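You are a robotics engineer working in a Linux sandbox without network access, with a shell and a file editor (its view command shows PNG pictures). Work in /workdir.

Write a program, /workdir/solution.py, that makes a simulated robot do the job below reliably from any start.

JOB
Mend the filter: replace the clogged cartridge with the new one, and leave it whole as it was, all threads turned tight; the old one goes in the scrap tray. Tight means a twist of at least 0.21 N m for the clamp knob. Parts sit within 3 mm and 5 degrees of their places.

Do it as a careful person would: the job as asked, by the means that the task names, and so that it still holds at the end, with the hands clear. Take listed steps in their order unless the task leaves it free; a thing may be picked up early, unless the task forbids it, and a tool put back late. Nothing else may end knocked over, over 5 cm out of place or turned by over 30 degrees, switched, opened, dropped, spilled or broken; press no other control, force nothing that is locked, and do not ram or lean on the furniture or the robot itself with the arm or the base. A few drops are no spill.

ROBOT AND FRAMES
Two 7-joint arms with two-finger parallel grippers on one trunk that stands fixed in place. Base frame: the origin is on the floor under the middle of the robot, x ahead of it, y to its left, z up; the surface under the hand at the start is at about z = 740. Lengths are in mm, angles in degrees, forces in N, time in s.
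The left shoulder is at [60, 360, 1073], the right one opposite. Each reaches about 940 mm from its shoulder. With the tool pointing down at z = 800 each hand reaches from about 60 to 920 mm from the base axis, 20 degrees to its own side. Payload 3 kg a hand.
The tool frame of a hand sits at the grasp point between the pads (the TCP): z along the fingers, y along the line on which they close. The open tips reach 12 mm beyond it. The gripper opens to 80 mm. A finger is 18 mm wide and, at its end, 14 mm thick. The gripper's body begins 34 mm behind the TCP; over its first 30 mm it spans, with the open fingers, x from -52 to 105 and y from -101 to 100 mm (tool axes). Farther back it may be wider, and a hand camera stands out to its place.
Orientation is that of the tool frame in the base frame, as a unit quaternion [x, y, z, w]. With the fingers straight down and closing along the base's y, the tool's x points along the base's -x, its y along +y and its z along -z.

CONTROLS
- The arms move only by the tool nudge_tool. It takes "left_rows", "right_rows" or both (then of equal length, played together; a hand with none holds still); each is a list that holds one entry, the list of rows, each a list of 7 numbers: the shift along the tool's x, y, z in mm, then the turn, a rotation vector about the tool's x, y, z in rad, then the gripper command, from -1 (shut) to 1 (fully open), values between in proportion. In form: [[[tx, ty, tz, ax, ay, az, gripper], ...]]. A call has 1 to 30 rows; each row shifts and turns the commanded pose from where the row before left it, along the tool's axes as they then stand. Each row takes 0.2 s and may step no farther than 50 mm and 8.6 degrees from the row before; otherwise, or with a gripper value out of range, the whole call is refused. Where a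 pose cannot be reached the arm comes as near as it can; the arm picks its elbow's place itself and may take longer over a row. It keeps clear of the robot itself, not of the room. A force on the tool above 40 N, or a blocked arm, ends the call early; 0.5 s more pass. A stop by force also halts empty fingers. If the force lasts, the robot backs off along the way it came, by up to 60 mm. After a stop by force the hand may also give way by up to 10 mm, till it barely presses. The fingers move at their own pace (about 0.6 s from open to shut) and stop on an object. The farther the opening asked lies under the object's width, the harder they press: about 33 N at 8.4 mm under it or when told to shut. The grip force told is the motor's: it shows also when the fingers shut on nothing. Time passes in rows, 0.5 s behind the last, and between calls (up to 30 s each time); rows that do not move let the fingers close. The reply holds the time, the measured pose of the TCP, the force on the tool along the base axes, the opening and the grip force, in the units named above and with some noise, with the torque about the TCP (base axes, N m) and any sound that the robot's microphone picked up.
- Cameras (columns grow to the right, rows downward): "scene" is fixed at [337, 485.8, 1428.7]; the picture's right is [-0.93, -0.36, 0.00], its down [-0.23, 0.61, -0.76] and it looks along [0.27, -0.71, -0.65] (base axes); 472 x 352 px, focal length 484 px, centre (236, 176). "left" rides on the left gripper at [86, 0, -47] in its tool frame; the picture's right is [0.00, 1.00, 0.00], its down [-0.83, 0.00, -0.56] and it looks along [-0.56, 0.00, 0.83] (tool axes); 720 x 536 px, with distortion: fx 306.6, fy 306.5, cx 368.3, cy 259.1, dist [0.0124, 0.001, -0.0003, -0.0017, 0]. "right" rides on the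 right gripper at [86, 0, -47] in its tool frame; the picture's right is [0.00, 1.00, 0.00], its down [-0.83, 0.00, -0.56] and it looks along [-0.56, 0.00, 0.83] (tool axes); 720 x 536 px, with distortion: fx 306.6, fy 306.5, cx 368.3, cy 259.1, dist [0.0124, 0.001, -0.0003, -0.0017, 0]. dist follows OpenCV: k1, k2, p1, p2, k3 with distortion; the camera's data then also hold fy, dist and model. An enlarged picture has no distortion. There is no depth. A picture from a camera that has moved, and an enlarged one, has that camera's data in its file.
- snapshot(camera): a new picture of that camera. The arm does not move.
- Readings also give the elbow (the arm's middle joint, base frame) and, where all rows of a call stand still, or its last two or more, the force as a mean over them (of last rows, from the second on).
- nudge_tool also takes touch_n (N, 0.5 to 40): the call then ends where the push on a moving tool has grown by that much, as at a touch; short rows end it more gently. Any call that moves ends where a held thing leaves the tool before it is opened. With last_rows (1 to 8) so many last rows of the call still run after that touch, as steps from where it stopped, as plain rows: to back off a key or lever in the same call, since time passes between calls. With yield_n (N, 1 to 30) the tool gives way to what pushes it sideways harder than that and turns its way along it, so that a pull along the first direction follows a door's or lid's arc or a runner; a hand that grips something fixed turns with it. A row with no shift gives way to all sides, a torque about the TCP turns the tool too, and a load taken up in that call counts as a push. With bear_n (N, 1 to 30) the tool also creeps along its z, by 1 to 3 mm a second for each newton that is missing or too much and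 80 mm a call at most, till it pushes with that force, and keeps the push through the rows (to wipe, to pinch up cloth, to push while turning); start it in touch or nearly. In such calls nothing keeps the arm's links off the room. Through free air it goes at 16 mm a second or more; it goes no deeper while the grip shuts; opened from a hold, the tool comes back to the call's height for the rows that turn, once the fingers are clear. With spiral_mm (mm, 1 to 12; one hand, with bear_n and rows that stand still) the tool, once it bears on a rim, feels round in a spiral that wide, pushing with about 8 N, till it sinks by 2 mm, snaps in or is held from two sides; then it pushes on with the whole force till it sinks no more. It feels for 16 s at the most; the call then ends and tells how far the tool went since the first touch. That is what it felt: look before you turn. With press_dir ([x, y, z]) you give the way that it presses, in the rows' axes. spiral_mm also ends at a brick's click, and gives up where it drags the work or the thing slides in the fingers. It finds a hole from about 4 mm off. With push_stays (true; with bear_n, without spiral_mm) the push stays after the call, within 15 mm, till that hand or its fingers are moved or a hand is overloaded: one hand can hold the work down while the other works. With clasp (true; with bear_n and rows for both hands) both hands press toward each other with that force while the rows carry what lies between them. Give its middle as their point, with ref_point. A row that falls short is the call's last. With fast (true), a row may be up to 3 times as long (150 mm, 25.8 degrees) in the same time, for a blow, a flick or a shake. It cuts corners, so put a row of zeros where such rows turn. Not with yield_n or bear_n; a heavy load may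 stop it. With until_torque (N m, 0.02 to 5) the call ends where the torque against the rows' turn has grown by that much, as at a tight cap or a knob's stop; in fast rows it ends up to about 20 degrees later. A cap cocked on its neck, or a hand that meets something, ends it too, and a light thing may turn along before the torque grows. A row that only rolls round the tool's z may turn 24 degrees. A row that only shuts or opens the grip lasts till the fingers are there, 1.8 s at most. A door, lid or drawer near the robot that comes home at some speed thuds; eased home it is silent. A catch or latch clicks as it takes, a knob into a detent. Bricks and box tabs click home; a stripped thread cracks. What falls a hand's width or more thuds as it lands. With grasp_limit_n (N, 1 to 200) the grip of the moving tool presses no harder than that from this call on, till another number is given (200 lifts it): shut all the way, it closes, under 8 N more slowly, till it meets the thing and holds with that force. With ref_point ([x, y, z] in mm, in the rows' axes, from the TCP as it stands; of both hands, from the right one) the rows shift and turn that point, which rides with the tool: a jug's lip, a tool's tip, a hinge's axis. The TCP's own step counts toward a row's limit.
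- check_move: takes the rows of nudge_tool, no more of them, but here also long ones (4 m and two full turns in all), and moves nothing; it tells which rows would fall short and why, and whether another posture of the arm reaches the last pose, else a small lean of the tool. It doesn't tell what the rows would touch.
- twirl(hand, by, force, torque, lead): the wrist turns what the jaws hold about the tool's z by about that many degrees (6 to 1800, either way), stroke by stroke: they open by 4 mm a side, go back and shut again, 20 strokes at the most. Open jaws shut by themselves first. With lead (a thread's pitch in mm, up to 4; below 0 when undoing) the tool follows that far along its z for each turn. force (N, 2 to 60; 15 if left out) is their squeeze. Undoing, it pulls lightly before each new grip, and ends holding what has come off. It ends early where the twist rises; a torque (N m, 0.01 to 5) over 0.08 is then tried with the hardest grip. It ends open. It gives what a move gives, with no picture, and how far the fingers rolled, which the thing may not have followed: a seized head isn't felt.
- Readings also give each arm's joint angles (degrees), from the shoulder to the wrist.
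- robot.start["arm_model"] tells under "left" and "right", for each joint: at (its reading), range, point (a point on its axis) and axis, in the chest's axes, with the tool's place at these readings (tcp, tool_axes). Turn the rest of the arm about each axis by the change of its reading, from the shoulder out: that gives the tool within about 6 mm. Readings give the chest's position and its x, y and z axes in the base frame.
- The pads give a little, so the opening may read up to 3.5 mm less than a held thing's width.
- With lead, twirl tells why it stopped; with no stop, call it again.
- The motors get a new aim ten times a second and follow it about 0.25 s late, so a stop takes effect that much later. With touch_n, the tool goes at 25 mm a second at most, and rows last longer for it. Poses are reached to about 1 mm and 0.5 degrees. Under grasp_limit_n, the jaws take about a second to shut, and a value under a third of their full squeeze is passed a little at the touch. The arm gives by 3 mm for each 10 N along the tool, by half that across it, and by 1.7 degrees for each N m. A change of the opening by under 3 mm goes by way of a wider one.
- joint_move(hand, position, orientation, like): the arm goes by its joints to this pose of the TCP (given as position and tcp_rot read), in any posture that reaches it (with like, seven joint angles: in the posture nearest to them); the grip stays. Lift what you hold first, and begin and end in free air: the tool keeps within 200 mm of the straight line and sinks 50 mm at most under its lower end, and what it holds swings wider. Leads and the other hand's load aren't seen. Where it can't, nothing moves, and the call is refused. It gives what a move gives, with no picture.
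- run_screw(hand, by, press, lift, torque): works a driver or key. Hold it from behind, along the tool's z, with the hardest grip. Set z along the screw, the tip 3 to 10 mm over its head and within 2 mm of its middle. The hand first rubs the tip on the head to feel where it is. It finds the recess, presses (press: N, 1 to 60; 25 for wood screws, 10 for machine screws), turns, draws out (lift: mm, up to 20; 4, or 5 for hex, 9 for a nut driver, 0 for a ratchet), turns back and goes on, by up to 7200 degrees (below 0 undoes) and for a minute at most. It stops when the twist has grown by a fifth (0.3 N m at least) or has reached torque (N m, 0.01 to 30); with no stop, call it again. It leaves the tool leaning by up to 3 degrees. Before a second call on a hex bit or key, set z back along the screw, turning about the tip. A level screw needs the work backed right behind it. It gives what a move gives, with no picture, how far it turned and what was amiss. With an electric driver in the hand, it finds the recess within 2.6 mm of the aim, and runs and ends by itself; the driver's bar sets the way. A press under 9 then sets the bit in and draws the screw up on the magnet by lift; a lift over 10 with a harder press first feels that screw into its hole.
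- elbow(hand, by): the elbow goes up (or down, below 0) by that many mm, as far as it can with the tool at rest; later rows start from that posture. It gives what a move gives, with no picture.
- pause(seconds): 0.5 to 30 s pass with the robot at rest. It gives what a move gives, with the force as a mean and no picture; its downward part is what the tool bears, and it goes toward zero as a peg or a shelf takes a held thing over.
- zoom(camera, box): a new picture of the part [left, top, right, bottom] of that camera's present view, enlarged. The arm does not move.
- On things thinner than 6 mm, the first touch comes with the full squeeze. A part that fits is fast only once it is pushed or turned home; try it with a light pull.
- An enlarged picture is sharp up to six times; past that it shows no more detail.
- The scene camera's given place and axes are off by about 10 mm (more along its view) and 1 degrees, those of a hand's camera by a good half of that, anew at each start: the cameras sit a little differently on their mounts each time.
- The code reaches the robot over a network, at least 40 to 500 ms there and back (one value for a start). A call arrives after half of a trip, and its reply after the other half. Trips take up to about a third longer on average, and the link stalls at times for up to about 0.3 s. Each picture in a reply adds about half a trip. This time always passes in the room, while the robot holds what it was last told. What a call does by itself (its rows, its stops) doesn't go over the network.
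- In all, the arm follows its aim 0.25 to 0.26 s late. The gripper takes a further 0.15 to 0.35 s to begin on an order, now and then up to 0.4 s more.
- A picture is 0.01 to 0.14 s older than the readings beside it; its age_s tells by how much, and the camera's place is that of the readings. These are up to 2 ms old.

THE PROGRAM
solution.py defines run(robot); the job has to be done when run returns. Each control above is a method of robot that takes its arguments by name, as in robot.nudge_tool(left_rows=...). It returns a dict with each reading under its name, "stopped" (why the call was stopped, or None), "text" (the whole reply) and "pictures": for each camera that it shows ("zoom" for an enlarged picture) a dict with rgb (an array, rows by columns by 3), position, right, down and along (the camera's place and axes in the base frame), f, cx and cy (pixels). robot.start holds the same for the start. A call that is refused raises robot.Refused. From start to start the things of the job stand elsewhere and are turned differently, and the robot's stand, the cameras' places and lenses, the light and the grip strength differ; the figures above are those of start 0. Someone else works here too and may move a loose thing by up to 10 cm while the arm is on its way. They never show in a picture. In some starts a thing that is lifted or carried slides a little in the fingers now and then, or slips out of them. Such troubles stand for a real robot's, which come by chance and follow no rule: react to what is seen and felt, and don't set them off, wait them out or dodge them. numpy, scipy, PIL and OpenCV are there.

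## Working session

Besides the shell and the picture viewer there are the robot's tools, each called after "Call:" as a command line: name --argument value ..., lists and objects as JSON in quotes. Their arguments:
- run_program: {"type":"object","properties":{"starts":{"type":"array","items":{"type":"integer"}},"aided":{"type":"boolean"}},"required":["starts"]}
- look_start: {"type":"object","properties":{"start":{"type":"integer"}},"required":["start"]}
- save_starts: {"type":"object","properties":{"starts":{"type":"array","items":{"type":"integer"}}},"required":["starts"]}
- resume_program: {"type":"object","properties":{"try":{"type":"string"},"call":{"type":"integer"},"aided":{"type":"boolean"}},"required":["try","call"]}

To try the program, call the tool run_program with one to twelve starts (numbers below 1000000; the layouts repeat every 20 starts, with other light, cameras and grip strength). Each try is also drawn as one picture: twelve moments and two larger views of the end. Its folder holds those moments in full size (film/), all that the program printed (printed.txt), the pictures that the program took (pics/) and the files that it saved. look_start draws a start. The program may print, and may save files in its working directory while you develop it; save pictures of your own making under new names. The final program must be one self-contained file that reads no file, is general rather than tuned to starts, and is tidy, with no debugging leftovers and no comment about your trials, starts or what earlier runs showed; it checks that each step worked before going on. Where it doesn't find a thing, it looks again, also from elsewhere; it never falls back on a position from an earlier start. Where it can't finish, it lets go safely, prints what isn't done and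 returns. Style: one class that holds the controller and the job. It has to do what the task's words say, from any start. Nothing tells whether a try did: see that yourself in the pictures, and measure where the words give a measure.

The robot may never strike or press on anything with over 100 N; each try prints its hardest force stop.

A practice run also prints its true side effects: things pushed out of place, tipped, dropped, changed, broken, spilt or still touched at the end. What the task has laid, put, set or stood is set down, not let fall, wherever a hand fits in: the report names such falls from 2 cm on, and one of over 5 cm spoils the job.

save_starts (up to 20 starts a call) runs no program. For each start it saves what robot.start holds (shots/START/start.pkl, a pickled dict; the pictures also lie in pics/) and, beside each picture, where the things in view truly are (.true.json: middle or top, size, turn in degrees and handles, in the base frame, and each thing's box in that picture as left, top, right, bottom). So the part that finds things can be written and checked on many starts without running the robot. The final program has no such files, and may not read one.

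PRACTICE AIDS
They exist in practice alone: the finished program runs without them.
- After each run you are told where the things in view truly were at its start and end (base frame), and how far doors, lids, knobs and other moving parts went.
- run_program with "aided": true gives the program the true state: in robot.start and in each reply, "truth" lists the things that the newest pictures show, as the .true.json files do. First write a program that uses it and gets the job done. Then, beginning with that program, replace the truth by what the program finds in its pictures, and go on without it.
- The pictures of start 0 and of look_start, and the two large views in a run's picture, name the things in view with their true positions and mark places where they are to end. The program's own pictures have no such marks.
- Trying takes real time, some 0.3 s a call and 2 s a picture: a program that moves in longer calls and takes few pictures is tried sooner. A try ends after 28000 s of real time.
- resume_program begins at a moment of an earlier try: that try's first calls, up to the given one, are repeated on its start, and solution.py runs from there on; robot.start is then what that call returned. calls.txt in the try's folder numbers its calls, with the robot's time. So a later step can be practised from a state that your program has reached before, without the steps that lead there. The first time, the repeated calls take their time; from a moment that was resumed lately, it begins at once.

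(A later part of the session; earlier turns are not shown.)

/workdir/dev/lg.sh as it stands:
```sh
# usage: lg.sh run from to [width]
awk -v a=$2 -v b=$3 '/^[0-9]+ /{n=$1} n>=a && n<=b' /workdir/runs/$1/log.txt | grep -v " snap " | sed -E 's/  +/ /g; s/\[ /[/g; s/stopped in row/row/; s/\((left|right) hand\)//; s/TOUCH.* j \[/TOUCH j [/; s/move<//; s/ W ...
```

```bash
cd /workdir; sh dev/lg.sh 026_start303 55 135 170
```

```text
55 t145 regrip<unscrew<remove r [606.9 15.8 911.6] [-41. -0.] F [-0.8 -2.3 -0.3] Tz 0.0 w 31.7 j [39 30 -5 100 4 50 73]
56 t148 unscrew<remove r [608.6 15.6 912.3] [-161. 0.] F [1.4 -2.5 -1.7] Tz 0.01 w 31.6 j [4 36 35 99 -25 54 -150]
57 t152 regrip<unscrew<remove r [607.1 16.4 913.4] [-41. -0.] F [-1.6 -0.7 0.8] Tz -0.02 w 31.7 j [39 30 -5 100 4 50 73]
58 t155 unscrew<remove r [609.1 15. 914. ] [-161. 0.] F [2.5 -1.2 0.8] Tz -0.01 w 31.7 j [4 36 35 99 -25 53 -150]
59 t157 caught<unscrew r [609.2 15.2 913.9] [-160. 0.] F [1.3 -0.3 0.1] Tz 0.07 w 31.7 row 3 : TOUCH j [4 36 35 99 -25 53 -150]
60 t158 caught<unscrew r [608.4 15.2 914.4] [-161. -0.] F [4.5 -1.7 2.7] Tz 0.04 w 31.7 j [4 35 35 99 -25 53 -150]
61 t163 regrip<unscrew<remove r [605.9 16.5 911.8] [-41. -0.] F [-0.6 -1. 0. ] Tz 0.0 w 31.8 j [39 30 -5 100 4 49 73]
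62 t166 unscrew<remove r [607.9 15.7 912.8] [-161. 0.] F [2.1 -1.7 -0.4] Tz 0.05 w 31.8 j [4 36 35 99 -24 54 -150]
63 t171 regrip<unscrew<remove r [606.7 15.9 913.2] [-41. -0.] F [-1.8 -1.8 0.5] Tz 0.01 w 31.8 j [39 30 -5 100 4 50 73]
64 t174 unscrew<remove r [607.5 16.3 915. ] [-160. -0.] F [2.8 -1.8 0. ] Tz 0.01 w 31.8 j [4 35 35 100 -24 53 -150]
65 t178 regrip<unscrew<remove r [606.8 16.2 914.5] [-41. -0.] F [-1.8 0. 0. ] Tz -0.01 w 31.9 j [39 30 -5 101 4 49 73]
66 t181 unscrew<remove r [607.3 16. 915. ] [-160. -0.] F [3.1 -3.3 1.1] Tz 0.03 w 31.9 j [4 35 35 100 -24 53 -151]
67 t183 caught<unscrew r [606.3 16.3 920.1] [-160. -0.] F [2.5 -1.3 0.8] Tz 0.02 w 31.9 j [4 35 35 100 -24 53 -151]
68 t185 caught<unscrew r [607.7 15.9 918.5] [-160. -0.] F [1.6 -3.5 7.2] Tz 0.0 w 31.9 j [4 35 35 100 -24 53 -150]
69 t187 jaws<leave_knob<unscrew r [607.8 15.8 918.8] [-160. -0.] F [0.2 -0.4 0.2] Tz -0.01 w 40.0 j [4 35 35 100 -24 53 -150]
70 t189 leave_knob<unscrew r [606.4 16.2 946.2] [-160. -0.] F [0. -0.2 0.1] Tz -0.01 w 40.0 j [3 33 36 99 -22 56 -152]
 match base old plate hood 0.81 1.0 OK [607.8 15.2 740. ]
 locate base True [607.8 15.2 740. ] ERR [0.8 0.2 0. ] tilt 0
 match knob 0.28 0.84 OK [607. 14.8 888.7]
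 on_rod knob True [607. 14.8 889. ] ERR [0. -0.2 0. ] tilt 0
72 t191 go_high<rest r [605.3 16.6 1060.6] [-161. -0.] F [-0.2 -0.4 0.6] Tz 0.01 w 40.0 j [1 25 40 92 -17 69 -155]
73 t198 go_high<rest r [415.6 -398.1 1147. ] [-0. 0.] F [-0.1 -0.4 0.1] Tz 0.01 w 40.0 j [-35 -40 22 142 15 77 -20]
74 t199 jaws<free_base<leave_knob l [606.2 22.5 793.9] [98. -82.] F [0.1 0.3 -0.3] Tz 0.01 w 80.0 j [-4 50 23 110 100 60 18]
75 t202 free_base<leave_knob l [601.4 70.7 865.2] [98. -82.] F [0.2 0. -0.1] Tz 0.0 w 80.0 j [-9 38 23 119 97 63 23]
76 t205 free_base<leave_knob l [601.2 70.6 1064.1] [98. -82.] F [0.3 0.1 0.1] Tz 0.02 w 80.0 j [-12 11 26 125 96 66 44]
77 t210 go_high<rest l [417.3 398.6 1150.1] [-0. 1.] F [-0.2 0.2 0.1] Tz 0.02 w 80.0 j [-16 -37 8 142 5 75 -11]
78 t213 travel<travel r [604.2 17.4 935.8] [4. 0.] F [0.4 0.8 -0.3] Tz 0.01 w 50.8 j [-5 38 47 99 -32 57 50]
 match base old plate hood knob 0.87 0.88 OK [608.7 14.9 740. ]
 locate knob True [607.9 14.5 889. ] ERR [0.9 -0.5 0. ] tilt 0
80 t215 take<remove r [605.3 16.5 935.9] [4. 0.] F [-0.1 -0.2 0. ] Tz -0.05 w 50.8 j [-5 38 47 99 -32 57 50]
81 t217 feel<take r [606.6 15.5 913.5] [4. 0.] F [0.5 0. -0. ] Tz -0.01 w 50.8 j [-5 40 47 99 -34 56 51]
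 match knob 0.8 0.88 OK [607.8 14.6 889. ]
83 t219 settle<take r [607.3 15.1 913.3] [4. 0.] F [0.2 0.5 0.3] Tz -0.01 w 50.8 j [-5 40 46 99 -34 56 51]
84 t220 settle<take r [608.3 14.3 913.2] [4. 0.] F [0.1 0.1 0.1] Tz 0.03 w 50.8 j [-5 40 46 99 -34 56 50]
85 t222 jaws<grip<take r [608.3 14.4 913.3] [4. 0.] F [-0.1 0.1 0. ] Tz -0.02 w 31.7 j [-5 40 46 99 -34 56 50]
86 t224 caught<take r [608.2 14.4 913.3] [4. 0.] F [-0.1 -0.8 -0.2] Tz 0.05 w 31.7 row 5 : TOUCH j [-5 40 46 99 -34 56 50]
87 t225 caught<take r [609.1 14.1 913.6] [4. -0.] F [-1.8 1.4 1.9] Tz 0.01 w 31.7 j [-5 40 46 99 -34 56 50]
MISHAP the knob is stuck
RECOVER set() ['old', 'plate', 'hood', 'knob']
88 t227 let_go<recover<recover r [609.2 13.8 913.6] [4. -0.] F [-2. 1.5 2.4] Tz 0.03 w 31.8 j [-5 40 46 99 -34 56 50]
89 t228 jaws<let_go<recover r [609.7 13.3 912.8] [4. -0.] F [-0.8 0.2 0.9] Tz 0.03 w 47.8 j [-4 40 46 98 -34 56 50]
90 t230 let_go<recover r [609.3 13.6 935.2] [4. 0.] F [0. -0.2 0.1] Tz 0.01 w 47.8 j [-5 38 47 98 -33 58 50]
91 t232 go_high<rest r [608.5 14.1 1060. ] [4. -0.] F [-0.3 -0.4 0.2] Tz -0.01 w 47.8 j [-8 31 53 91 -26 72 45]
92 t236 go_high<rest r [419. -397.5 1152.6] [0. 0.] F [-0.2 -0.6 -0.1] Tz -0.01 w 47.8 j [-34 -40 23 140 14 77 -20]
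STEP remove knob
93 check ['left_rows'] every row is in reach
 plan ('left', np.float64(-82.16865697856898), False)
94 t241 hold_base<unscrew l [601.4 72.3 1064. ] [98. -82.] F [0.1 -0.3 -0.2] Tz -0.02 w 80.0 j [-11 11 25 125 96 66 44]
95 t247 feel<hold_base l [600.7 71.4 917.8] [98. -82.] F [-0.1 0.9 -0.8] Tz 0.0 w 80.0 j [-11 30 24 122 97 64 28]
96 t251 feel<hold_base l [601.2 71.2 864. ] [98. -82.] F [-0.2 0.3 -0.3] Tz 0.0 w 80.0 j [-10 38 23 119 97 63 23]
 match base old plate hood knob 0.76 0.9 OK [608.3 13.5 740. ]
 locate base True [608.3 13.5 740. ] ERR [0.3 0.5 0. ] tilt 0
98 t255 feel<hold_base l [604. 40.8 814.2] [98. -82.] F [0.2 0.2 -0.1] Tz -0.02 w 80.0 j [-6 47 23 113 98 61 19]
99 t258 feel<hold_base l [607.5 19.9 793.8] [98. -82.] F [0. 0.3 -0. ] Tz -0.01 w 80.0 j [-4 51 23 109 99 59 18]
100 t259 settle<hold_base l [607.1 20.7 794.3] [98. -82.] F [0.1 0.1 -0.1] Tz -0.01 w 80.0 j [-4 51 23 109 99 59 18]
101 t260 settle<hold_base l [607.6 21.5 794.2] [98. -82.] F [0. 0.1 0.2] Tz 0.0 w 80.0 j [-4 51 23 109 99 60 18]
102 t262 jaws<grip<hold_base l [607.2 22. 794.1] [98. -82.] F [-0.3 0.2 0.2] Tz 0.11 w 65.4 j [-4 51 23 109 99 60 18]
103 t267 travel<travel r [608.6 15. 934.9] [139. -1.] F [0.2 0.4 0.2] Tz 0.02 w 39.7 j [0 36 41 98 -28 57 -88]
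104 t269 reach_knob<unscrew r [608.7 14.8 935.1] [139. -0.] F [-0.2 0.2 0.1] Tz 0.02 w 39.7 j [0 36 41 98 -28 57 -88]
 match base old plate hood knob 0.83 0.94 OK [609. 13.8 740. ]
 locate base True [609. 13.8 740. ] ERR [1. 0.8 0. ] tilt 0
106 t275 reach_knob<unscrew r [606.9 13.7 936.1] [-41. 0.] F [-0.1 -0.2 -0. ] Tz 0.01 w 39.7 j [26 28 10 100 -6 52 79]
 match base old plate hood knob 0.65 0.91 OK [609.3 13.2 740. ]
 locate base True [609.3 13.2 740. ] ERR [1.3 0.2 0. ] tilt 0
108 t277 settle<reach_knob r [608. 13.2 936. ] [-41. 0.] F [-0.1 -0.2 0.1] Tz -0.02 w 39.7 j [26 28 10 100 -6 52 79]
109 t280 feel<reach_knob r [608.7 12.8 911.2] [-41. 0.] F [-0.3 -0.1 -0.1] Tz 0.0 w 39.7 j [26 30 9 100 -7 50 79]
110 t281 settle<reach_knob r [607.9 13.5 912.3] [-41. 0.] F [-0.1 0.1 -0.3] Tz -0.02 w 39.7 j [26 30 10 100 -7 50 79]
111 t282 settle<reach_knob r [608. 13.4 913.2] [-41. 0.] F [-0. 0.2 -0.2] Tz 0.03 w 39.7 j [26 30 10 100 -7 50 79]
112 t284 settle<reach_knob r [608.3 12.1 913.5] [-41. 0.] F [0.1 -0.3 0.1] Tz 0.0 w 39.7 j [26 30 9 100 -7 50 79]
113 t285 settle<reach_knob r [607.9 13.5 913.3] [-41. 0.] F [-0.1 0. -0.4] Tz -0.02 w 39.7 j [26 30 10 100 -7 50 79]
114 t286 settle<reach_knob r [607.9 13.3 912.1] [-41. 0.] F [0.2 -0. 0.1] Tz 0.0 w 39.7 j [26 30 9 100 -7 50 79]
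115 t288 jaws<grip<reach_knob r [607.9 13.2 912.2] [-41. 0.] F [-0.1 -0.2 -0. ] Tz 0.03 w 31.8 j [26 30 9 100 -7 50 79]
116 t291 unscrew<remove r [608.7 13.1 913.4] [-161. 0.] F [-0.5 -2.6 0.8] Tz -0.13 w 32.0 j [-8 43 51 98 -39 58 -142]
117 t292 caught<unscrew r [609. 13. 913.4] [-161. 0.] F [0.1 -1.1 -0.1] Tz -0.04 w 31.6 row 4 : TOUCH j [-8 43 51 98 -39 58 -142]
118 t294 caught<unscrew r [609.5 13.6 913.4] [-161. 0.] F [-2.4 -2.6 0.1] Tz -0.05 w 31.6 j [-8 43 51 98 -39 59 -142]
119 t298 regrip<unscrew<remove r [609. 14. 913.1] [-41. -0.] F [-1.4 -2.3 1. ] Tz -0.03 w 31.6 j [26 31 10 100 -6 51 79]
120 t301 unscrew<remove r [609.8 13.2 914. ] [-160. 0.] F [-0.7 -2.2 0.1] Tz -0.02 w 31.9 j [-7 42 50 98 -38 58 -143]
121 t303 caught<unscrew r [609.6 13.7 914.2] [-160. 0.] F [-0.8 -2.6 -0.5] Tz -0.01 w 31.5 row 4 : TOUCH j [-7 42 50 98 -38 58 -144]
122 t304 caught<unscrew r [609.8 13.7 914. ] [-161. 0.] F [-0.2 -3.3 -0.1] Tz 0.02 w 31.5 j [-7 42 50 98 -38 58 -143]
123 t308 regrip<unscrew<remove r [608.7 14.4 914. ] [-41. -0.] F [-1.5 -2.1 -0.3] Tz -0.01 w 31.9 j [26 30 9 100 -6 50 78]
124 t311 unscrew<remove r [609.5 14.6 913.9] [-162. 0.] F [0.2 -0.4 -1. ] Tz -0.54 w 31.9 j [-7 42 49 98 -37 58 -142]
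125 t313 caught<unscrew r [609.3 14.3 913.9] [-162. 0.] F [-0.4 0.5 0.2] Tz -0.18 w 31.9 row 5 : TOUCH j [-7 42 49 98 -37 58 -143]
126 t314 caught<unscrew r [609.1 13.8 914.2] [-161. 0.] F [1.1 1.9 0.1] Tz -0.39 w 31.9 j [-7 42 49 98 -37 58 -143]
127 t319 regrip<unscrew<remove r [609.3 13.3 914.9] [-41. -0.] F [1.5 1.8 1.1] Tz -0.03 w 31.8 j [28 30 7 100 -4 50 78]
128 t322 unscrew<remove r [609.1 12.8 915.7] [-161. -0.] F [1.8 -0.5 2.9] Tz -0.26 w 31.6 j [-7 42 49 98 -36 57 -144]
129 t324 caught<unscrew r [609.4 12.6 915.7] [-161. -0.] F [1.7 -0.8 -1.2] Tz -0.03 w 31.6 row 6 : TOUCH j [-7 42 49 98 -36 57 -143]
130 t326 caught<unscrew r [609.3 12.8 915.7] [-161. -0.] F [2.1 -1.7 4. ] Tz -0.01 w 31.6 j [-7 42 49 98 -36 57 -143]
131 t330 regrip<unscrew<remove r [608.8 12.8 913.4] [-41. 0.] F [0.4 -0.3 -0.3] Tz -0.01 w 32.0 j [28 30 6 100 -4 50 78]
132 t333 unscrew<remove r [608.7 13.2 914.4] [-161. -0.] F [1.8 0. 0.8] Tz 0.03 w 31.9 j [-6 41 49 98 -36 57 -143]
133 t335 caught<unscrew r [608.8 13. 914.4] [-161. 0.] F [0.4 -0.4 -0.1] Tz -0.01 w 31.8 row 4 : TOUCH j [-6 41 48 98 -36 57 -143]
134 t336 caught<unscrew r [608.6 13.4 914.5] [-161. -0.] F [0.7 -2.6 0.2] Tz 0.02 w 31.8 j [-6 41 48 98 -36 57 -143]
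135 t341 regrip<unscrew<remove r [608.9 13.2 913.9] [-41. -0.] F [0.1 -0.7 -0.1] Tz 0.01 w 31.6 j [29 30 6 100 -4 50 78]
```

```bash
cd /workdir; sh dev/lg.sh 026_start303 136 420 125 | grep -v -E "settle|match|feel<hold|go_high|free_base" | sed -E 's/ j \[.*//' | awk '{print}' | cut -c1-120 | head -210
```

```text
136 t344 unscrew<remove r [609.4 15.3 914.5] [-162. -0.] F [0.8 2.8 1.3] Tz -0.58 w 32.0
137 t345 caught<unscrew r [608.8 14.5 914.9] [-162. 0.] F [2.1 2.6 0. ] Tz -0.25 w 31.7 row 3 : TOUCH
138 t347 caught<unscrew r [608.8 14.3 914.9] [-161. -0.] F [0.2 2.8 2. ] Tz -0.21 w 31.7
139 t351 regrip<unscrew<remove r [609.7 13.2 913.6] [-41. 0.] F [1.4 1.3 0.5] Tz -0.02 w 31.7
140 t354 unscrew<remove r [610. 12.7 914.3] [-162. -0.] F [-2. -2.3 1.4] Tz -0.66 w 31.8
141 t356 caught<unscrew r [609.6 12.2 914.3] [-162. -0.] F [-0.8 -1.1 0.1] Tz -0.13 w 31.8 row 5 : TOUCH
142 t357 caught<unscrew r [609.4 13. 914.5] [-162. -0.] F [1.5 -2.6 -0.3] Tz -0.28 w 31.8
143 t362 regrip<unscrew<remove r [609. 14.2 914.6] [-41. 0.] F [-1.5 -1.8 0.8] Tz -0.01 w 31.9
144 t365 unscrew<remove r [609.6 14.3 914.5] [-161. 0.] F [0.7 -1.6 2.5] Tz -0.11 w 31.8
145 t367 caught<unscrew r [609.4 13.5 914.3] [-161. 0.] F [-1.1 -1.9 0.5] Tz -0.07 w 31.8 row 5 : TOUCH
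146 t368 caught<unscrew r [609.1 13.6 914.3] [-161. -0.] F [1.9 -0.9 0.1] Tz 0.01 w 31.8
147 t372 regrip<unscrew<remove r [609. 14.6 913.7] [-41. -0.] F [-0.4 -0.2 0.5] Tz 0.0 w 31.8
148 t375 unscrew<remove r [610. 14.3 915.8] [-162. -0.] F [1.3 0.7 2.4] Tz -0.43 w 32.0
149 t377 caught<unscrew r [609.7 14.5 915.9] [-161. -0.] F [1.8 0.5 0.2] Tz -0.18 w 31.9 row 5 : TOUCH
150 t378 caught<unscrew r [609.3 14.2 915.9] [-161. -0.] F [1.7 1.4 4.5] Tz -0.13 w 31.9
151 t384 regrip<unscrew<remove r [608.4 13.9 913.4] [-41. -0.] F [1.9 1. 0.1] Tz -0.02 w 32.0
152 t387 unscrew<remove r [608.2 14.6 914.5] [-162. -0.] F [-1.1 2.4 0.5] Tz -0.57 w 31.9
153 t388 caught<unscrew r [608.1 14.1 914.6] [-162. -0.] F [0. 0.3 0.4] Tz -0.04 w 31.9 row 5 : TOUCH
154 t390 caught<unscrew r [608.2 14.1 914.5] [-161. -0.] F [-0.9 2.6 1.3] Tz -0.17 w 31.9
155 t394 regrip<unscrew<remove r [610.4 12.5 913.9] [-41. 0.] F [2.5 -0.4 0.1] Tz -0.05 w 31.8
156 t397 unscrew<remove r [608.8 14.4 913.9] [-162. -0.] F [-1.3 3.3 -0.5] Tz -0.58 w 32.1
157 t399 caught<unscrew r [609.4 13.9 914. ] [-162. -0.] F [-0.8 1.9 -0.3] Tz -0.17 w 31.9 row 4 : TOUCH
158 t400 caught<unscrew r [609.2 13.6 914. ] [-162. -0.] F [-0.8 2.8 0.1] Tz -0.27 w 31.9
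159 t405 regrip<unscrew<remove r [609.2 12.9 914.8] [-41. 0.] F [2.4 0.9 0.8] Tz -0.03 w 31.6
160 t408 unscrew<remove r [609.2 13.8 915.7] [-161. -0.] F [0.3 2.7 2.9] Tz -0.51 w 31.9
161 t410 caught<unscrew r [609.3 13.7 915.7] [-161. -0.] F [0.6 2. -0.4] Tz -0.05 w 31.8 row 5 : TOUCH
162 t411 caught<unscrew r [609.2 13.4 915.7] [-161. -0.] F [0.3 1.9 3.4] Tz -0.1 w 31.8
163 t416 regrip<unscrew<remove r [610. 13.1 913.7] [-41. 0.] F [0.7 0.7 1.2] Tz -0.01 w 31.8
164 t419 unscrew<remove r [608.7 12.5 914.3] [-162. -0.] F [-0.5 2.8 -0.2] Tz -0.5 w 31.6
165 t421 caught<unscrew r [608.8 12.6 914.3] [-162. -0.] F [0.1 1.5 -1.9] Tz -0.16 w 31.6 row 4 : TOUCH
166 t422 caught<unscrew r [609.1 12.9 914.3] [-161. 0.] F [-2.3 -2.2 2.5] Tz -0.22 w 31.6
167 t427 regrip<unscrew<remove r [609.8 13.3 913.7] [-41. 0.] F [-2.3 -0.9 0.6] Tz -0.01 w 31.8
168 t430 unscrew<remove r [609.6 13.6 914.3] [-162. -0.] F [-0.6 0.4 2.7] Tz -0.62 w 31.9
169 t431 caught<unscrew r [609.7 13.2 914.3] [-162. -0.] F [-0.6 -0.5 0.5] Tz -0.14 w 31.9 row 4 : TOUCH
170 t433 caught<unscrew r [609.5 13.4 914.3] [-162. -0.] F [2.1 -0.6 -0.1] Tz -0.26 w 31.9
171 t437 regrip<unscrew<remove r [608.5 14. 913.5] [-41. 0.] F [2.4 0. 0.1] Tz -0.06 w 31.8
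172 t440 unscrew<remove r [608.4 14. 914.4] [-162. 0.] F [-0.4 0.5 -1.2] Tz -0.61 w 31.9
173 t442 caught<unscrew r [608.7 13.2 914.6] [-162. -0.] F [-1.4 -0.3 0.2] Tz -0.14 w 31.8 row 5 : TOUCH
174 t443 caught<unscrew r [609.1 13.6 914.7] [-162. 0.] F [-2.9 -1.9 2.6] Tz -0.28 w 31.8
175 t448 regrip<unscrew<remove r [609.3 14.4 914.7] [-41. 0.] F [0.6 0.5 0.2] Tz 0.01 w 31.7
176 t451 unscrew<remove r [608.7 14.5 914.8] [-162. -0.] F [-0.7 0.4 -0.1] Tz -0.68 w 31.8
177 t452 caught<unscrew r [608.9 13.6 914.7] [-162. -0.] F [-1.1 0.3 0.1] Tz -0.13 w 31.7 row 4 : TOUCH
178 t454 caught<unscrew r [609.2 14.5 914.9] [-162. -0.] F [-2.2 -1.3 2.8] Tz -0.37 w 31.7
179 t458 regrip<unscrew<remove r [610. 14.5 913.3] [-41. -0.] F [1.4 0.9 -0.1] Tz -0.04 w 31.7
180 t461 unscrew<remove r [609.5 14.8 914.3] [-162. -0.] F [-0.2 0.7 -0.5] Tz -0.69 w 31.7
181 t463 caught<unscrew r [609.7 14.3 914.5] [-162. -0.] F [-0.7 -0.3 -0.5] Tz -0.25 w 31.7 row 5 : TOUCH
182 t464 caught<unscrew r [609.6 14.4 914.5] [-162. -0.] F [-1.1 -0.1 -0.2] Tz -0.24 w 31.7
183 t469 regrip<unscrew<remove r [610.2 12.9 914.4] [-41. 0.] F [2.3 1.2 0.2] Tz 0.0 w 31.8
184 t472 unscrew<remove r [609.7 13.8 914.8] [-162. -0.] F [0.2 1. -0.1] Tz -0.61 w 31.7
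185 t473 caught<unscrew r [609.3 13.8 914.8] [-162. -0.] F [-1.6 1.8 0.1] Tz -0.17 w 31.7 row 3 : TOUCH
186 t474 caught<unscrew r [609.2 13.7 914.6] [-162. -0.] F [0.8 2.3 1.4] Tz -0.27 w 31.7
187 t479 regrip<unscrew<remove r [609.6 13.8 914.5] [-41. -0.] F [2.9 1.2 -0.4] Tz 0.02 w 31.8
188 t482 unscrew<remove r [609.3 13.2 914.5] [-162. -0.] F [0. 1.9 2.3] Tz -0.62 w 31.7
189 t483 caught<unscrew r [609. 13.1 914.5] [-162. -0.] F [0.3 1.3 -0.8] Tz -0.18 w 31.7 row 2 : TOUCH
190 t484 caught<unscrew r [609.4 13.7 914.4] [-162. -0.] F [-1.4 -0.5 0.1] Tz -0.4 w 31.7
191 t489 regrip<unscrew<remove r [609.6 14.1 914.4] [-41. -0.] F [0.8 2.2 0.8] Tz -0.02 w 31.8
192 t492 unscrew<remove r [609.2 13.9 914.1] [-162. 0.] F [-0.8 -0.8 0. ] Tz -0.61 w 31.7
193 t493 caught<unscrew r [609.1 13.7 914.1] [-162. 0.] F [-0.4 -1.6 0.4] Tz -0.12 w 31.5 row 5 : TOUCH
194 t495 caught<unscrew r [609.1 13.7 914.1] [-162. 0.] F [-0.1 -0.3 0. ] Tz -0.25 w 31.5
195 t500 regrip<unscrew<remove r [609.9 14.2 914.5] [-41. -0.] F [2.5 1.3 1. ] Tz -0.02 w 32.0
196 t502 unscrew<remove r [609.1 14.2 914.5] [-162. 0.] F [-0.8 0.1 0.9] Tz -0.61 w 31.9
197 t504 caught<unscrew r [609. 13.9 914.5] [-162. 0.] F [-0.3 -0.6 -0.7] Tz -0.27 w 32.1 row 5 : TOUCH
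198 t506 caught<unscrew r [608.8 13.8 914.6] [-162. 0.] F [0.3 1.9 2. ] Tz -0.21 w 32.1
199 t510 regrip<unscrew<remove r [609.9 13.8 915.1] [-41. -0.] F [2.9 2.2 -1.1] Tz -0.02 w 31.9
MISHAP the knob doesn't come off its thread
RECOVER set() ['old', 'plate', 'hood', 'knob']
200 t512 let_go<recover<recover r [609.9 13.9 915.1] [-41. -0.] F [2.5 1.9 0.1] Tz 0.0 w 31.9
201 t514 jaws<let_go<recover r [609.4 13.1 913.8] [-41. -0.] F [1.2 0.8 0.3] Tz -0.01 w 39.7
202 t515 let_go<recover r [609.6 13.4 935.7] [-41. 0.] F [0. -0. 0.4] Tz -0.01 w 39.7
STEP remove knob
209 check ['left_rows'] every row is in reach
 plan ('left', np.float64(-82.26423240637658), False)
210 t538 hold_base<unscrew l [601.6 70.9 1064.7] [97. -82.] F [0.2 -0.1 0.1] Tz 0.01 w 80.1
 locate base True [610.8 14.8 740. ] ERR [-0.2 -0.2 0. ] tilt 0
216 t557 jaws<grip<hold_base l [609.2 22.4 794.7] [98. -82.] F [-0.3 -0.1 0.2] Tz -0.07 w 65.1
217 t562 travel<travel r [609.3 14.6 936. ] [139. -0.] F [0.1 0.3 -0.3] Tz 0.01 w 39.7
218 t563 reach_knob<unscrew r [609.3 14.5 936.1] [139. -0.] F [-0. 0.1 0.1] Tz -0.02 w 39.7
 locate base True [610.5 14.7 740. ] ERR [0.5 -0.3 0. ] tilt 0
220 t570 reach_knob<unscrew r [610. 13.8 935.3] [-41. -0.] F [0. -0.2 -0.2] Tz 0.03 w 39.7
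 locate base True [610.3 14.1 740. ] ERR [0.3 -0.9 0. ] tilt 0
222 t573 feel<reach_knob r [608.9 13.9 912. ] [-41. -0.] F [-0.2 0. 0.1] Tz 0.01 w 39.7
228 t581 jaws<grip<reach_knob r [609.6 14.8 913.1] [-41. -0.] F [0.3 0.4 0.1] Tz 0.03 w 31.8
229 t584 unscrew<remove r [608.5 15. 913.4] [-161. -0.] F [-0.3 2.7 1.3] Tz -0.34 w 31.7
230 t585 caught<unscrew r [608.6 14.9 913.4] [-161. -0.] F [-0.8 2.8 0.5] Tz -0.06 w 31.5 row 4 : TOUCH
231 t587 caught<unscrew r [609.7 15.1 913.8] [-161. 0.] F [-2.6 1. -1.6] Tz -0.12 w 31.5
232 t591 regrip<unscrew<remove r [611.3 14.5 914.5] [-41. 0.] F [2.1 0.8 0.3] Tz 0.0 w 31.8
233 t594 unscrew<remove r [611. 15.3 914.3] [-161. -0.] F [0.7 1.7 0.5] Tz -0.49 w 31.7
234 t596 caught<unscrew r [611.4 14.8 914.3] [-161. -0.] F [-1.3 0.4 -1.1] Tz -0.26 w 31.6 row 3 : TOUCH
235 t597 caught<unscrew r [611.2 15.2 914.3] [-161. 0.] F [1.7 -0.3 0.1] Tz -0.2 w 31.6
236 t601 regrip<unscrew<remove r [610.2 14.9 914.2] [-41. -0.] F [1.7 0.2 0.2] Tz -0.04 w 32.1
237 t604 unscrew<remove r [609.8 15.4 914.6] [-161. 0.] F [-1.2 -0.2 2.5] Tz -0.39 w 32.0
238 t606 caught<unscrew r [609.2 14.3 914.4] [-161. 0.] F [0.2 0.3 0.6] Tz -0.06 w 31.9 row 4 : TOUCH
239 t607 caught<unscrew r [609.9 14.9 914.3] [-161. 0.] F [-2.4 -1.8 1.1] Tz -0.14 w 31.9
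240 t612 regrip<unscrew<remove r [610.7 14.7 914. ] [-41. -0.] F [-0.9 -0.9 0.3] Tz 0.02 w 31.9
241 t615 unscrew<remove r [610.4 15.8 914. ] [-161. -0.] F [-0.9 -0.7 0.7] Tz -0.39 w 31.8
242 t616 caught<unscrew r [610.8 15.1 914.2] [-161. -0.] F [-0.6 -1. 0.4] Tz -0.2 w 31.6 row 5 : TOUCH
243 t618 caught<unscrew r [610.6 15.3 914.2] [-161. -0.] F [1.8 -0.6 0. ] Tz -0.23 w 31.6
244 t622 regrip<unscrew<remove r [610.9 15.2 914.2] [-41. -0.] F [0.3 -0.1 0. ] Tz -0.01 w 31.6
245 t625 unscrew<remove r [610.6 16.1 914.1] [-161. 0.] F [-1.4 -0.3 1. ] Tz -0.41 w 31.9
246 t627 caught<unscrew r [610.5 15.7 914.2] [-161. 0.] F [0.7 0.3 0.1] Tz -0.17 w 32.0 row 4 : TOUCH
247 t628 caught<unscrew r [610. 15.5 914.3] [-161. -0.] F [2.5 1. -0.5] Tz -0.15 w 32.0
248 t633 regrip<unscrew<remove r [609.7 15.4 914.2] [-41. 0.] F [0.7 1.8 0.1] Tz -0.01 w 32.0
249 t636 unscrew<remove r [609.8 15.3 914.5] [-161. 0.] F [-0.6 2.7 0. ] Tz -0.41 w 31.7
250 t637 caught<unscrew r [609.8 15.1 914.5] [-161. 0.] F [-1.2 0.8 -0.2] Tz -0.06 w 31.5 row 4 : TOUCH
251 t638 caught<unscrew r [609.9 15.3 914.5] [-161. 0.] F [-1.6 -0.1 1.8] Tz -0.06 w 31.5
252 t643 regrip<unscrew<remove r [610.9 15.3 914.3] [-40. 0.] F [-0.7 0.3 0.6] Tz -0.01 w 31.4
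253 t646 unscrew<remove r [609.9 15.2 914.1] [-161. -0.] F [-1.2 0.8 0.5] Tz -0.24 w 32.2
254 t648 caught<unscrew r [609.8 14.7 914.1] [-161. -0.] F [-1.2 0.4 0.7] Tz -0.11 w 32.0 row 5 : TOUCH
255 t649 caught<unscrew r [610.4 14.9 914.2] [-161. 0.] F [-2.1 -0.3 0.6] Tz -0.2 w 32.0
256 t654 regrip<unscrew<remove r [611.4 14.8 915. ] [-40. -0.] F [1.1 1.4 -0.2] Tz -0.02 w 31.9
257 t656 unscrew<remove r [610.4 15.7 915.9] [-161. 0.] F [0.2 0.9 -0.3] Tz -0.29 w 32.0
258 t658 caught<unscrew r [610.5 15.8 915.9] [-161. 0.] F [-1.1 -0.3 0.4] Tz -0.03 w 31.9 row 4 : TOUCH
259 t659 caught<unscrew r [610.7 15.8 915.9] [-161. 0.] F [-1.4 -1.4 3.5] Tz -0.12 w 31.9
260 t664 regrip<unscrew<remove r [610.6 14.9 912.8] [-41. -0.] F [0.5 1.7 0.3] Tz -0.01 w 31.9
261 t667 unscrew<remove r [610.1 14.7 913.8] [-161. 0.] F [-1.3 0.5 1.1] Tz -0.24 w 31.9
262 t669 caught<unscrew r [610.2 14.7 913.7] [-161. 0.] F [-1. 0.5 -0.6] Tz -0.02 w 32.0 row 4 : TOUCH
263 t670 caught<unscrew r [610.2 14.7 913.7] [-161. 0.] F [-1. 0.1 0.1] Tz -0.09 w 32.0
264 t675 regrip<unscrew<remove r [611.1 15.5 913.4] [-41. 0.] F [1.7 1.1 0.4] Tz 0.02 w 32.0
265 t678 unscrew<remove r [610.6 15.8 914.5] [-161. 0.] F [-2.4 0.9 2.4] Tz -0.28 w 31.8
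266 t680 caught<unscrew r [610.5 14.9 914.5] [-161. 0.] F [-1.6 -1.8 0.8] Tz -0.01 w 31.8 row 5 : TOUCH
267 t681 caught<unscrew r [610.4 14.8 914.4] [-161. 0.] F [-0.6 -0.2 -0.2] Tz -0.16 w 31.8
268 t686 regrip<unscrew<remove r [610.5 15.9 914.4] [-41. 0.] F [0.1 0.7 1.5] Tz -0.04 w 31.7
269 t689 unscrew<remove r [610.5 15.5 915.6] [-161. 0.] F [-1.5 -0.3 4.8] Tz -0.38 w 31.6
270 t690 caught<unscrew r [610.3 15.4 915.5] [-161. 0.] F [-0.3 0.4 -1.2] Tz -0.12 w 31.6 row 5 : TOUCH
271 t692 caught<unscrew r [610.2 15.2 915.6] [-161. -0.] F [1.2 2. 2.1] Tz -0.19 w 31.4
272 t696 regrip<unscrew<remove r [610.6 14.8 914.9] [-41. 0.] F [2.6 0.9 -0.7] Tz -0.03 w 31.7
273 t699 unscrew<remove r [610.2 15.3 916. ] [-161. -0.] F [-1.4 0.9 4.3] Tz -0.43 w 31.7
274 t701 caught<unscrew r [609.9 15. 915.9] [-161. -0.] F [-1. -0.4 -1.1] Tz -0.03 w 31.6 row 4 : TOUCH
275 t702 caught<unscrew r [610.2 14.9 915.9] [-161. -0.] F [-2.7 -0.2 3.8] Tz -0.1 w 31.6
276 t707 regrip<unscrew<remove r [611.9 15.2 914. ] [-40. -0.] F [2.5 2.3 0.3] Tz 0.02 w 31.7
277 t710 unscrew<remove r [610.3 15.5 914.4] [-162. -0.] F [-1.6 2.1 2.2] Tz -0.59 w 31.9
278 t712 caught<unscrew r [609.9 15.1 914.4] [-161. -0.] F [-0.8 0.6 0.4] Tz -0.22 w 31.9 row 5 : TOUCH
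279 t713 caught<unscrew r [610.1 15. 914.4] [-161. -0.] F [-1.9 0.1 2.4] Tz -0.24 w 31.9
280 t718 regrip<unscrew<remove r [611.2 15.8 914.4] [-41. 0.] F [2.1 1.9 0.1] Tz -0.03 w 31.7
281 t721 unscrew<remove r [610.8 16.2 914.8] [-161. 0.] F [1.6 3.1 1.1] Tz -0.51 w 31.7
282 t722 caught<unscrew r [610.5 16. 914.9] [-161. -0.] F [0.6 1.1 0.8] Tz -0.07 w 31.7 row 3 : TOUCH
283 t724 caught<unscrew r [610.4 14.9 915.2] [-161. -0.] F [0.4 3.5 0. ] Tz -0.17 w 31.7
284 t728 regrip<unscrew<remove r [610.8 15. 915.2] [-41. -0.] F [1.9 2.4 0.9] Tz 0.01 w 31.7
285 t731 unscrew<remove r [610.8 14.9 915.3] [-160. -0.] F [3. 3.4 0.2] Tz 0.03 w 31.7
286 t733 caught<unscrew r [610.5 14.8 917.6] [-160. -0.] F [0.6 0.8 0.6] Tz 0.03 w 31.7 row 6 : TOUCH
287 t734 caught<unscrew r [610.7 15.3 915.1] [-160. -0.] F [0.5 0.9 2.4] Tz -0.02 w 31.7
288 t739 regrip<unscrew<remove r [610.3 14.9 913.7] [-40. 0.] F [0.7 -0.1 0.5] Tz 0.0 w 31.7
289 t742 unscrew<remove r [611.2 15.2 914. ] [-160. -0.] F [0.3 0.2 -0.7] Tz -0.05 w 31.7
290 t744 caught<unscrew r [610.4 15.3 918.5] [-161. -0.] F [0.5 -0.2 -0.3] Tz -0.02 w 31.7
291 t746 caught<unscrew r [610.2 14.7 913.8] [-161. -0.] F [0.9 0.6 -1.8] Tz 0.02 w 31.5
292 t747 jaws<leave_knob<unscrew r [610.2 14.7 914.8] [-161. -0.] F [0.4 0.2 -0.6] Tz 0.03 w 39.9
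293 t749 leave_knob<unscrew r [609.2 14.1 944.7] [-161. -0.] F [0.1 0.1 0.2] Tz 0.0 w 39.9
 locate base True [611.1 15.4 740. ] ERR [0.1 -0.6 0. ] tilt 0
 on_rod knob True [610.1 15.3 889. ] ERR [-0.9 0.3 0. ] tilt 0
301 t774 travel<travel r [608.3 13. 938.2] [4. -0.] F [0.5 0.6 -0.1] Tz -0.02 w 51.0
 locate knob True [611.8 15.5 889. ] ERR [-0.2 -0.5 0. ] tilt 0
303 t775 take<remove r [610.4 14.2 938.5] [4. -0.] F [0.1 -0.2 0.1] Tz 0.02 w 51.0
304 t777 feel<take r [611.3 15.7 912.5] [4. -0.] F [0.1 0.1 -0. ] Tz -0.03 w 51.0
306 t780 jaws<grip<take r [611.3 15.7 912.5] [4. -0.] F [0.1 0. 0. ] Tz 0.0 w 31.8
307 t782 caught<take r [611.2 15.7 912.5] [4. -0.] F [-0.9 -0.8 0.7] Tz 0.02 w 31.8 row 4 : TOUCH
308 t783 caught<take r [611.7 15.5 912.6] [4. -0.] F [-1.8 0.7 0.2] Tz 0.0 w 31.8
MISHAP the knob is stuck
RECOVER set() ['old', 'plate', 'hood', 'knob']
309 t785 let_go<recover<recover r [611.8 15.4 912.6] [4. -0.] F [-1.8 1. 0.1] Tz -0.05 w 31.8
310 t787 jaws<let_go<recover r [612.9 15.1 912.4] [4. -0.] F [-0.9 0.3 0.1] Tz -0.01 w 47.6
311 t788 let_go<recover r [612.3 16. 937.8] [4. -0.] F [-0.1 0. 0.2] Tz 0.03 w 47.6
STEP remove knob
314 check ['left_rows'] every row is in reach
 plan ('left', np.float64(-76.92553299970538), False)
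315 t799 hold_base<unscrew l [599.6 74. 1063.5] [103. -82.] F [0.7 -0.6 -0.2] Tz -0.01 w 79.8
 locate base True [612.2 15.9 740. ] ERR [0.2 -0.1 0. ] tilt 0
322 t819 jaws<grip<hold_base l [610.4 23.2 794.2] [103. -82.] F [0. 0.4 0. ] Tz -0.06 w 65.1
323 t824 travel<travel r [611.5 14.9 938.4] [139. -0.] F [0.1 0.3 0. ] Tz -0.01 w 39.7
324 t826 reach_knob<unscrew r [611.4 14.9 938.4] [139. -0.] F [0.1 -0.2 0.3] Tz 0.0 w 39.7
 locate base True [612.7 15.9 740. ] ERR [0.7 0.9 0. ] tilt 0
326 t832 reach_knob<unscrew r [611.7 15.6 937.4] [-41. 0.] F [0.1 -0.1 0.1] Tz 0.0 w 39.7
 locate base True [612.8 14.9 740. ] ERR [0.8 -0.1 0. ] tilt 0
328 t835 feel<reach_knob r [611.8 16. 913.2] [-41. 0.] F [-0.3 -0.3 0. ] Tz 0.0 w 39.7
334 t843 jaws<grip<reach_knob r [611.4 15.7 912.9] [-41. 0.] F [0.1 0.8 0.1] Tz 0.03 w 31.5
335 t846 unscrew<remove r [610.6 15.3 913.8] [-162. -0.] F [0.4 2.8 -0.3] Tz -0.48 w 31.8
336 t851 regrip<unscrew<remove r [612.2 15.3 914.3] [-41. 0.] F [0.8 1.1 -0.1] Tz -0.01 w 31.9
337 t854 unscrew<remove r [611.7 15.4 914.5] [-161. -0.] F [1.2 2.3 -0.6] Tz -0.63 w 31.8
338 t855 caught<unscrew r [611.9 15.6 914.5] [-161. -0.] F [-0.7 1.5 -0.6] Tz -0.2 w 31.7 row 4 : TOUCH
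339 t857 caught<unscrew r [611.7 16. 914.7] [-161. -0.] F [-0.5 0.7 3.6] Tz -0.28 w 31.7
340 t862 regrip<unscrew<remove r [611.6 15.8 912.4] [-41. 0.] F [0.5 0.9 0.6] Tz -0.07 w 31.7
341 t864 unscrew<remove r [611.5 15.1 913.6] [-162. -0.] F [1.7 3.1 -0.9] Tz -0.61 w 31.8
342 t866 caught<unscrew r [611.9 15.3 913.6] [-162. -0.] F [0. 0.8 -0.3] Tz -0.05 w 31.8 row 6 : TOUCH
343 t868 caught<unscrew r [611.9 15.2 913.6] [-162. -0.] F [0.8 1.3 -0. ] Tz -0.01 w 31.8
344 t873 regrip<unscrew<remove r [611.6 15.8 913.7] [-42. 0.] F [0.8 1. 0.3] Tz -0.01 w 32.1
345 t876 unscrew<remove r [611.3 16. 914.3] [-162. -0.] F [0.2 0.7 3.5] Tz -0.41 w 32.0
346 t877 caught<unscrew r [611. 15.7 914.3] [-162. -0.] F [0.1 0.5 0.4] Tz -0.17 w 31.5 row 4 : TOUCH
347 t878 caught<unscrew r [611.3 15.6 914.3] [-162. -0.] F [-2.1 0.8 2.8] Tz -0.2 w 31.5
348 t883 regrip<unscrew<remove r [612. 15.3 913.1] [-42. -0.] F [1.1 0.9 0.3] Tz -0.02 w 31.8
349 t886 unscrew<remove r [611.4 15.3 914. ] [-162. -0.] F [-1.7 1.9 3. ] Tz -0.36 w 31.7
350 t887 caught<unscrew r [611.4 14.9 914. ] [-162. -0.] F [-0.8 1.8 0.7] Tz -0.14 w 31.9 row 4 : TOUCH
351 t889 caught<unscrew r [611.4 15.1 914. ] [-162. -0.] F [-0.6 0.8 0.5] Tz -0.27 w 31.9
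352 t893 regrip<unscrew<remove r [612.5 14.7 913.9] [-42. 0.] F [0.7 1.7 -0.4] Tz -0.05 w 31.7
353 t896 unscrew<remove r [611.6 15.4 914.2] [-162. -0.] F [-1.8 1.5 0.3] Tz -0.45 w 31.6
354 t898 caught<unscrew r [611.5 15.3 914.2] [-162. -0.] F [-0.3 1. -0.3] Tz -0.21 w 31.6 row 4 : TOUCH
355 t899 caught<unscrew r [611.5 15.3 914.2] [-162. -0.] F [-0.8 0.2 2.1] Tz -0.16 w 31.6
356 t904 regrip<unscrew<remove r [612.4 15.5 912. ] [-42. -0.] F [1.3 0.5 -1.1] Tz 0.0 w 31.9
357 t906 unscrew<remove r [611.7 15.4 913.6] [-162. -0.] F [-1.1 0.8 0.9] Tz -0.43 w 31.8
358 t908 caught<unscrew r [611.7 15.3 913.6] [-162. -0.] F [-1.1 0.9 -1.3] Tz -0.19 w 31.6 row 5 : TOUCH
359 t910 caught<unscrew r [611.7 15.2 913.6] [-162. -0.] F [-0.2 0.5 0. ] Tz -0.18 w 31.6
360 t914 regrip<unscrew<remove r [611.8 15.1 913.7] [-42. 0.] F [2.7 2.1 0.3] Tz 0.0 w 31.6
361 t917 unscrew<remove r [611.4 15.7 913.1] [-162. -0.] F [0.4 -0.3 0.3] Tz -0.46 w 31.8
362 t919 caught<unscrew r [611.6 15.6 913.1] [-162. -0.] F [-0.5 0.1 -0.2] Tz -0.16 w 31.8 row 4 : TOUCH
363 t920 caught<unscrew r [611.2 15.1 913.3] [-162. -0.] F [1.8 1.9 -0.1] Tz -0.16 w 31.8
364 t925 regrip<unscrew<remove r [612.8 15.2 913.8] [-42. -0.] F [0.4 0.5 1.1] Tz -0.01 w 31.8
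365 t928 unscrew<remove r [610.8 15.7 914.2] [-162. -0.] F [-2. 2.6 0.1] Tz -0.5 w 31.9
366 t929 caught<unscrew r [611.2 15.6 914.3] [-162. -0.] F [-1.7 0.9 -0.3] Tz -0.02 w 31.8 row 4 : TOUCH
367 t931 caught<unscrew r [611.6 15.7 914.4] [-162. -0.] F [-1.8 1.2 -0.1] Tz -0.25 w 31.8
368 t935 regrip<unscrew<remove r [612.3 15.4 913.7] [-42. 0.] F [2.2 1.8 1.1] Tz 0.01 w 31.7
369 t938 unscrew<remove r [611.7 15.8 914. ] [-163. -0.] F [-0.2 2.7 1.8] Tz -0.67 w 31.4
370 t940 caught<unscrew r [611.7 15.5 914. ] [-162. -0.] F [0.2 1.3 -0.1] Tz -0.17 w 31.4 row 4 : TOUCH
```

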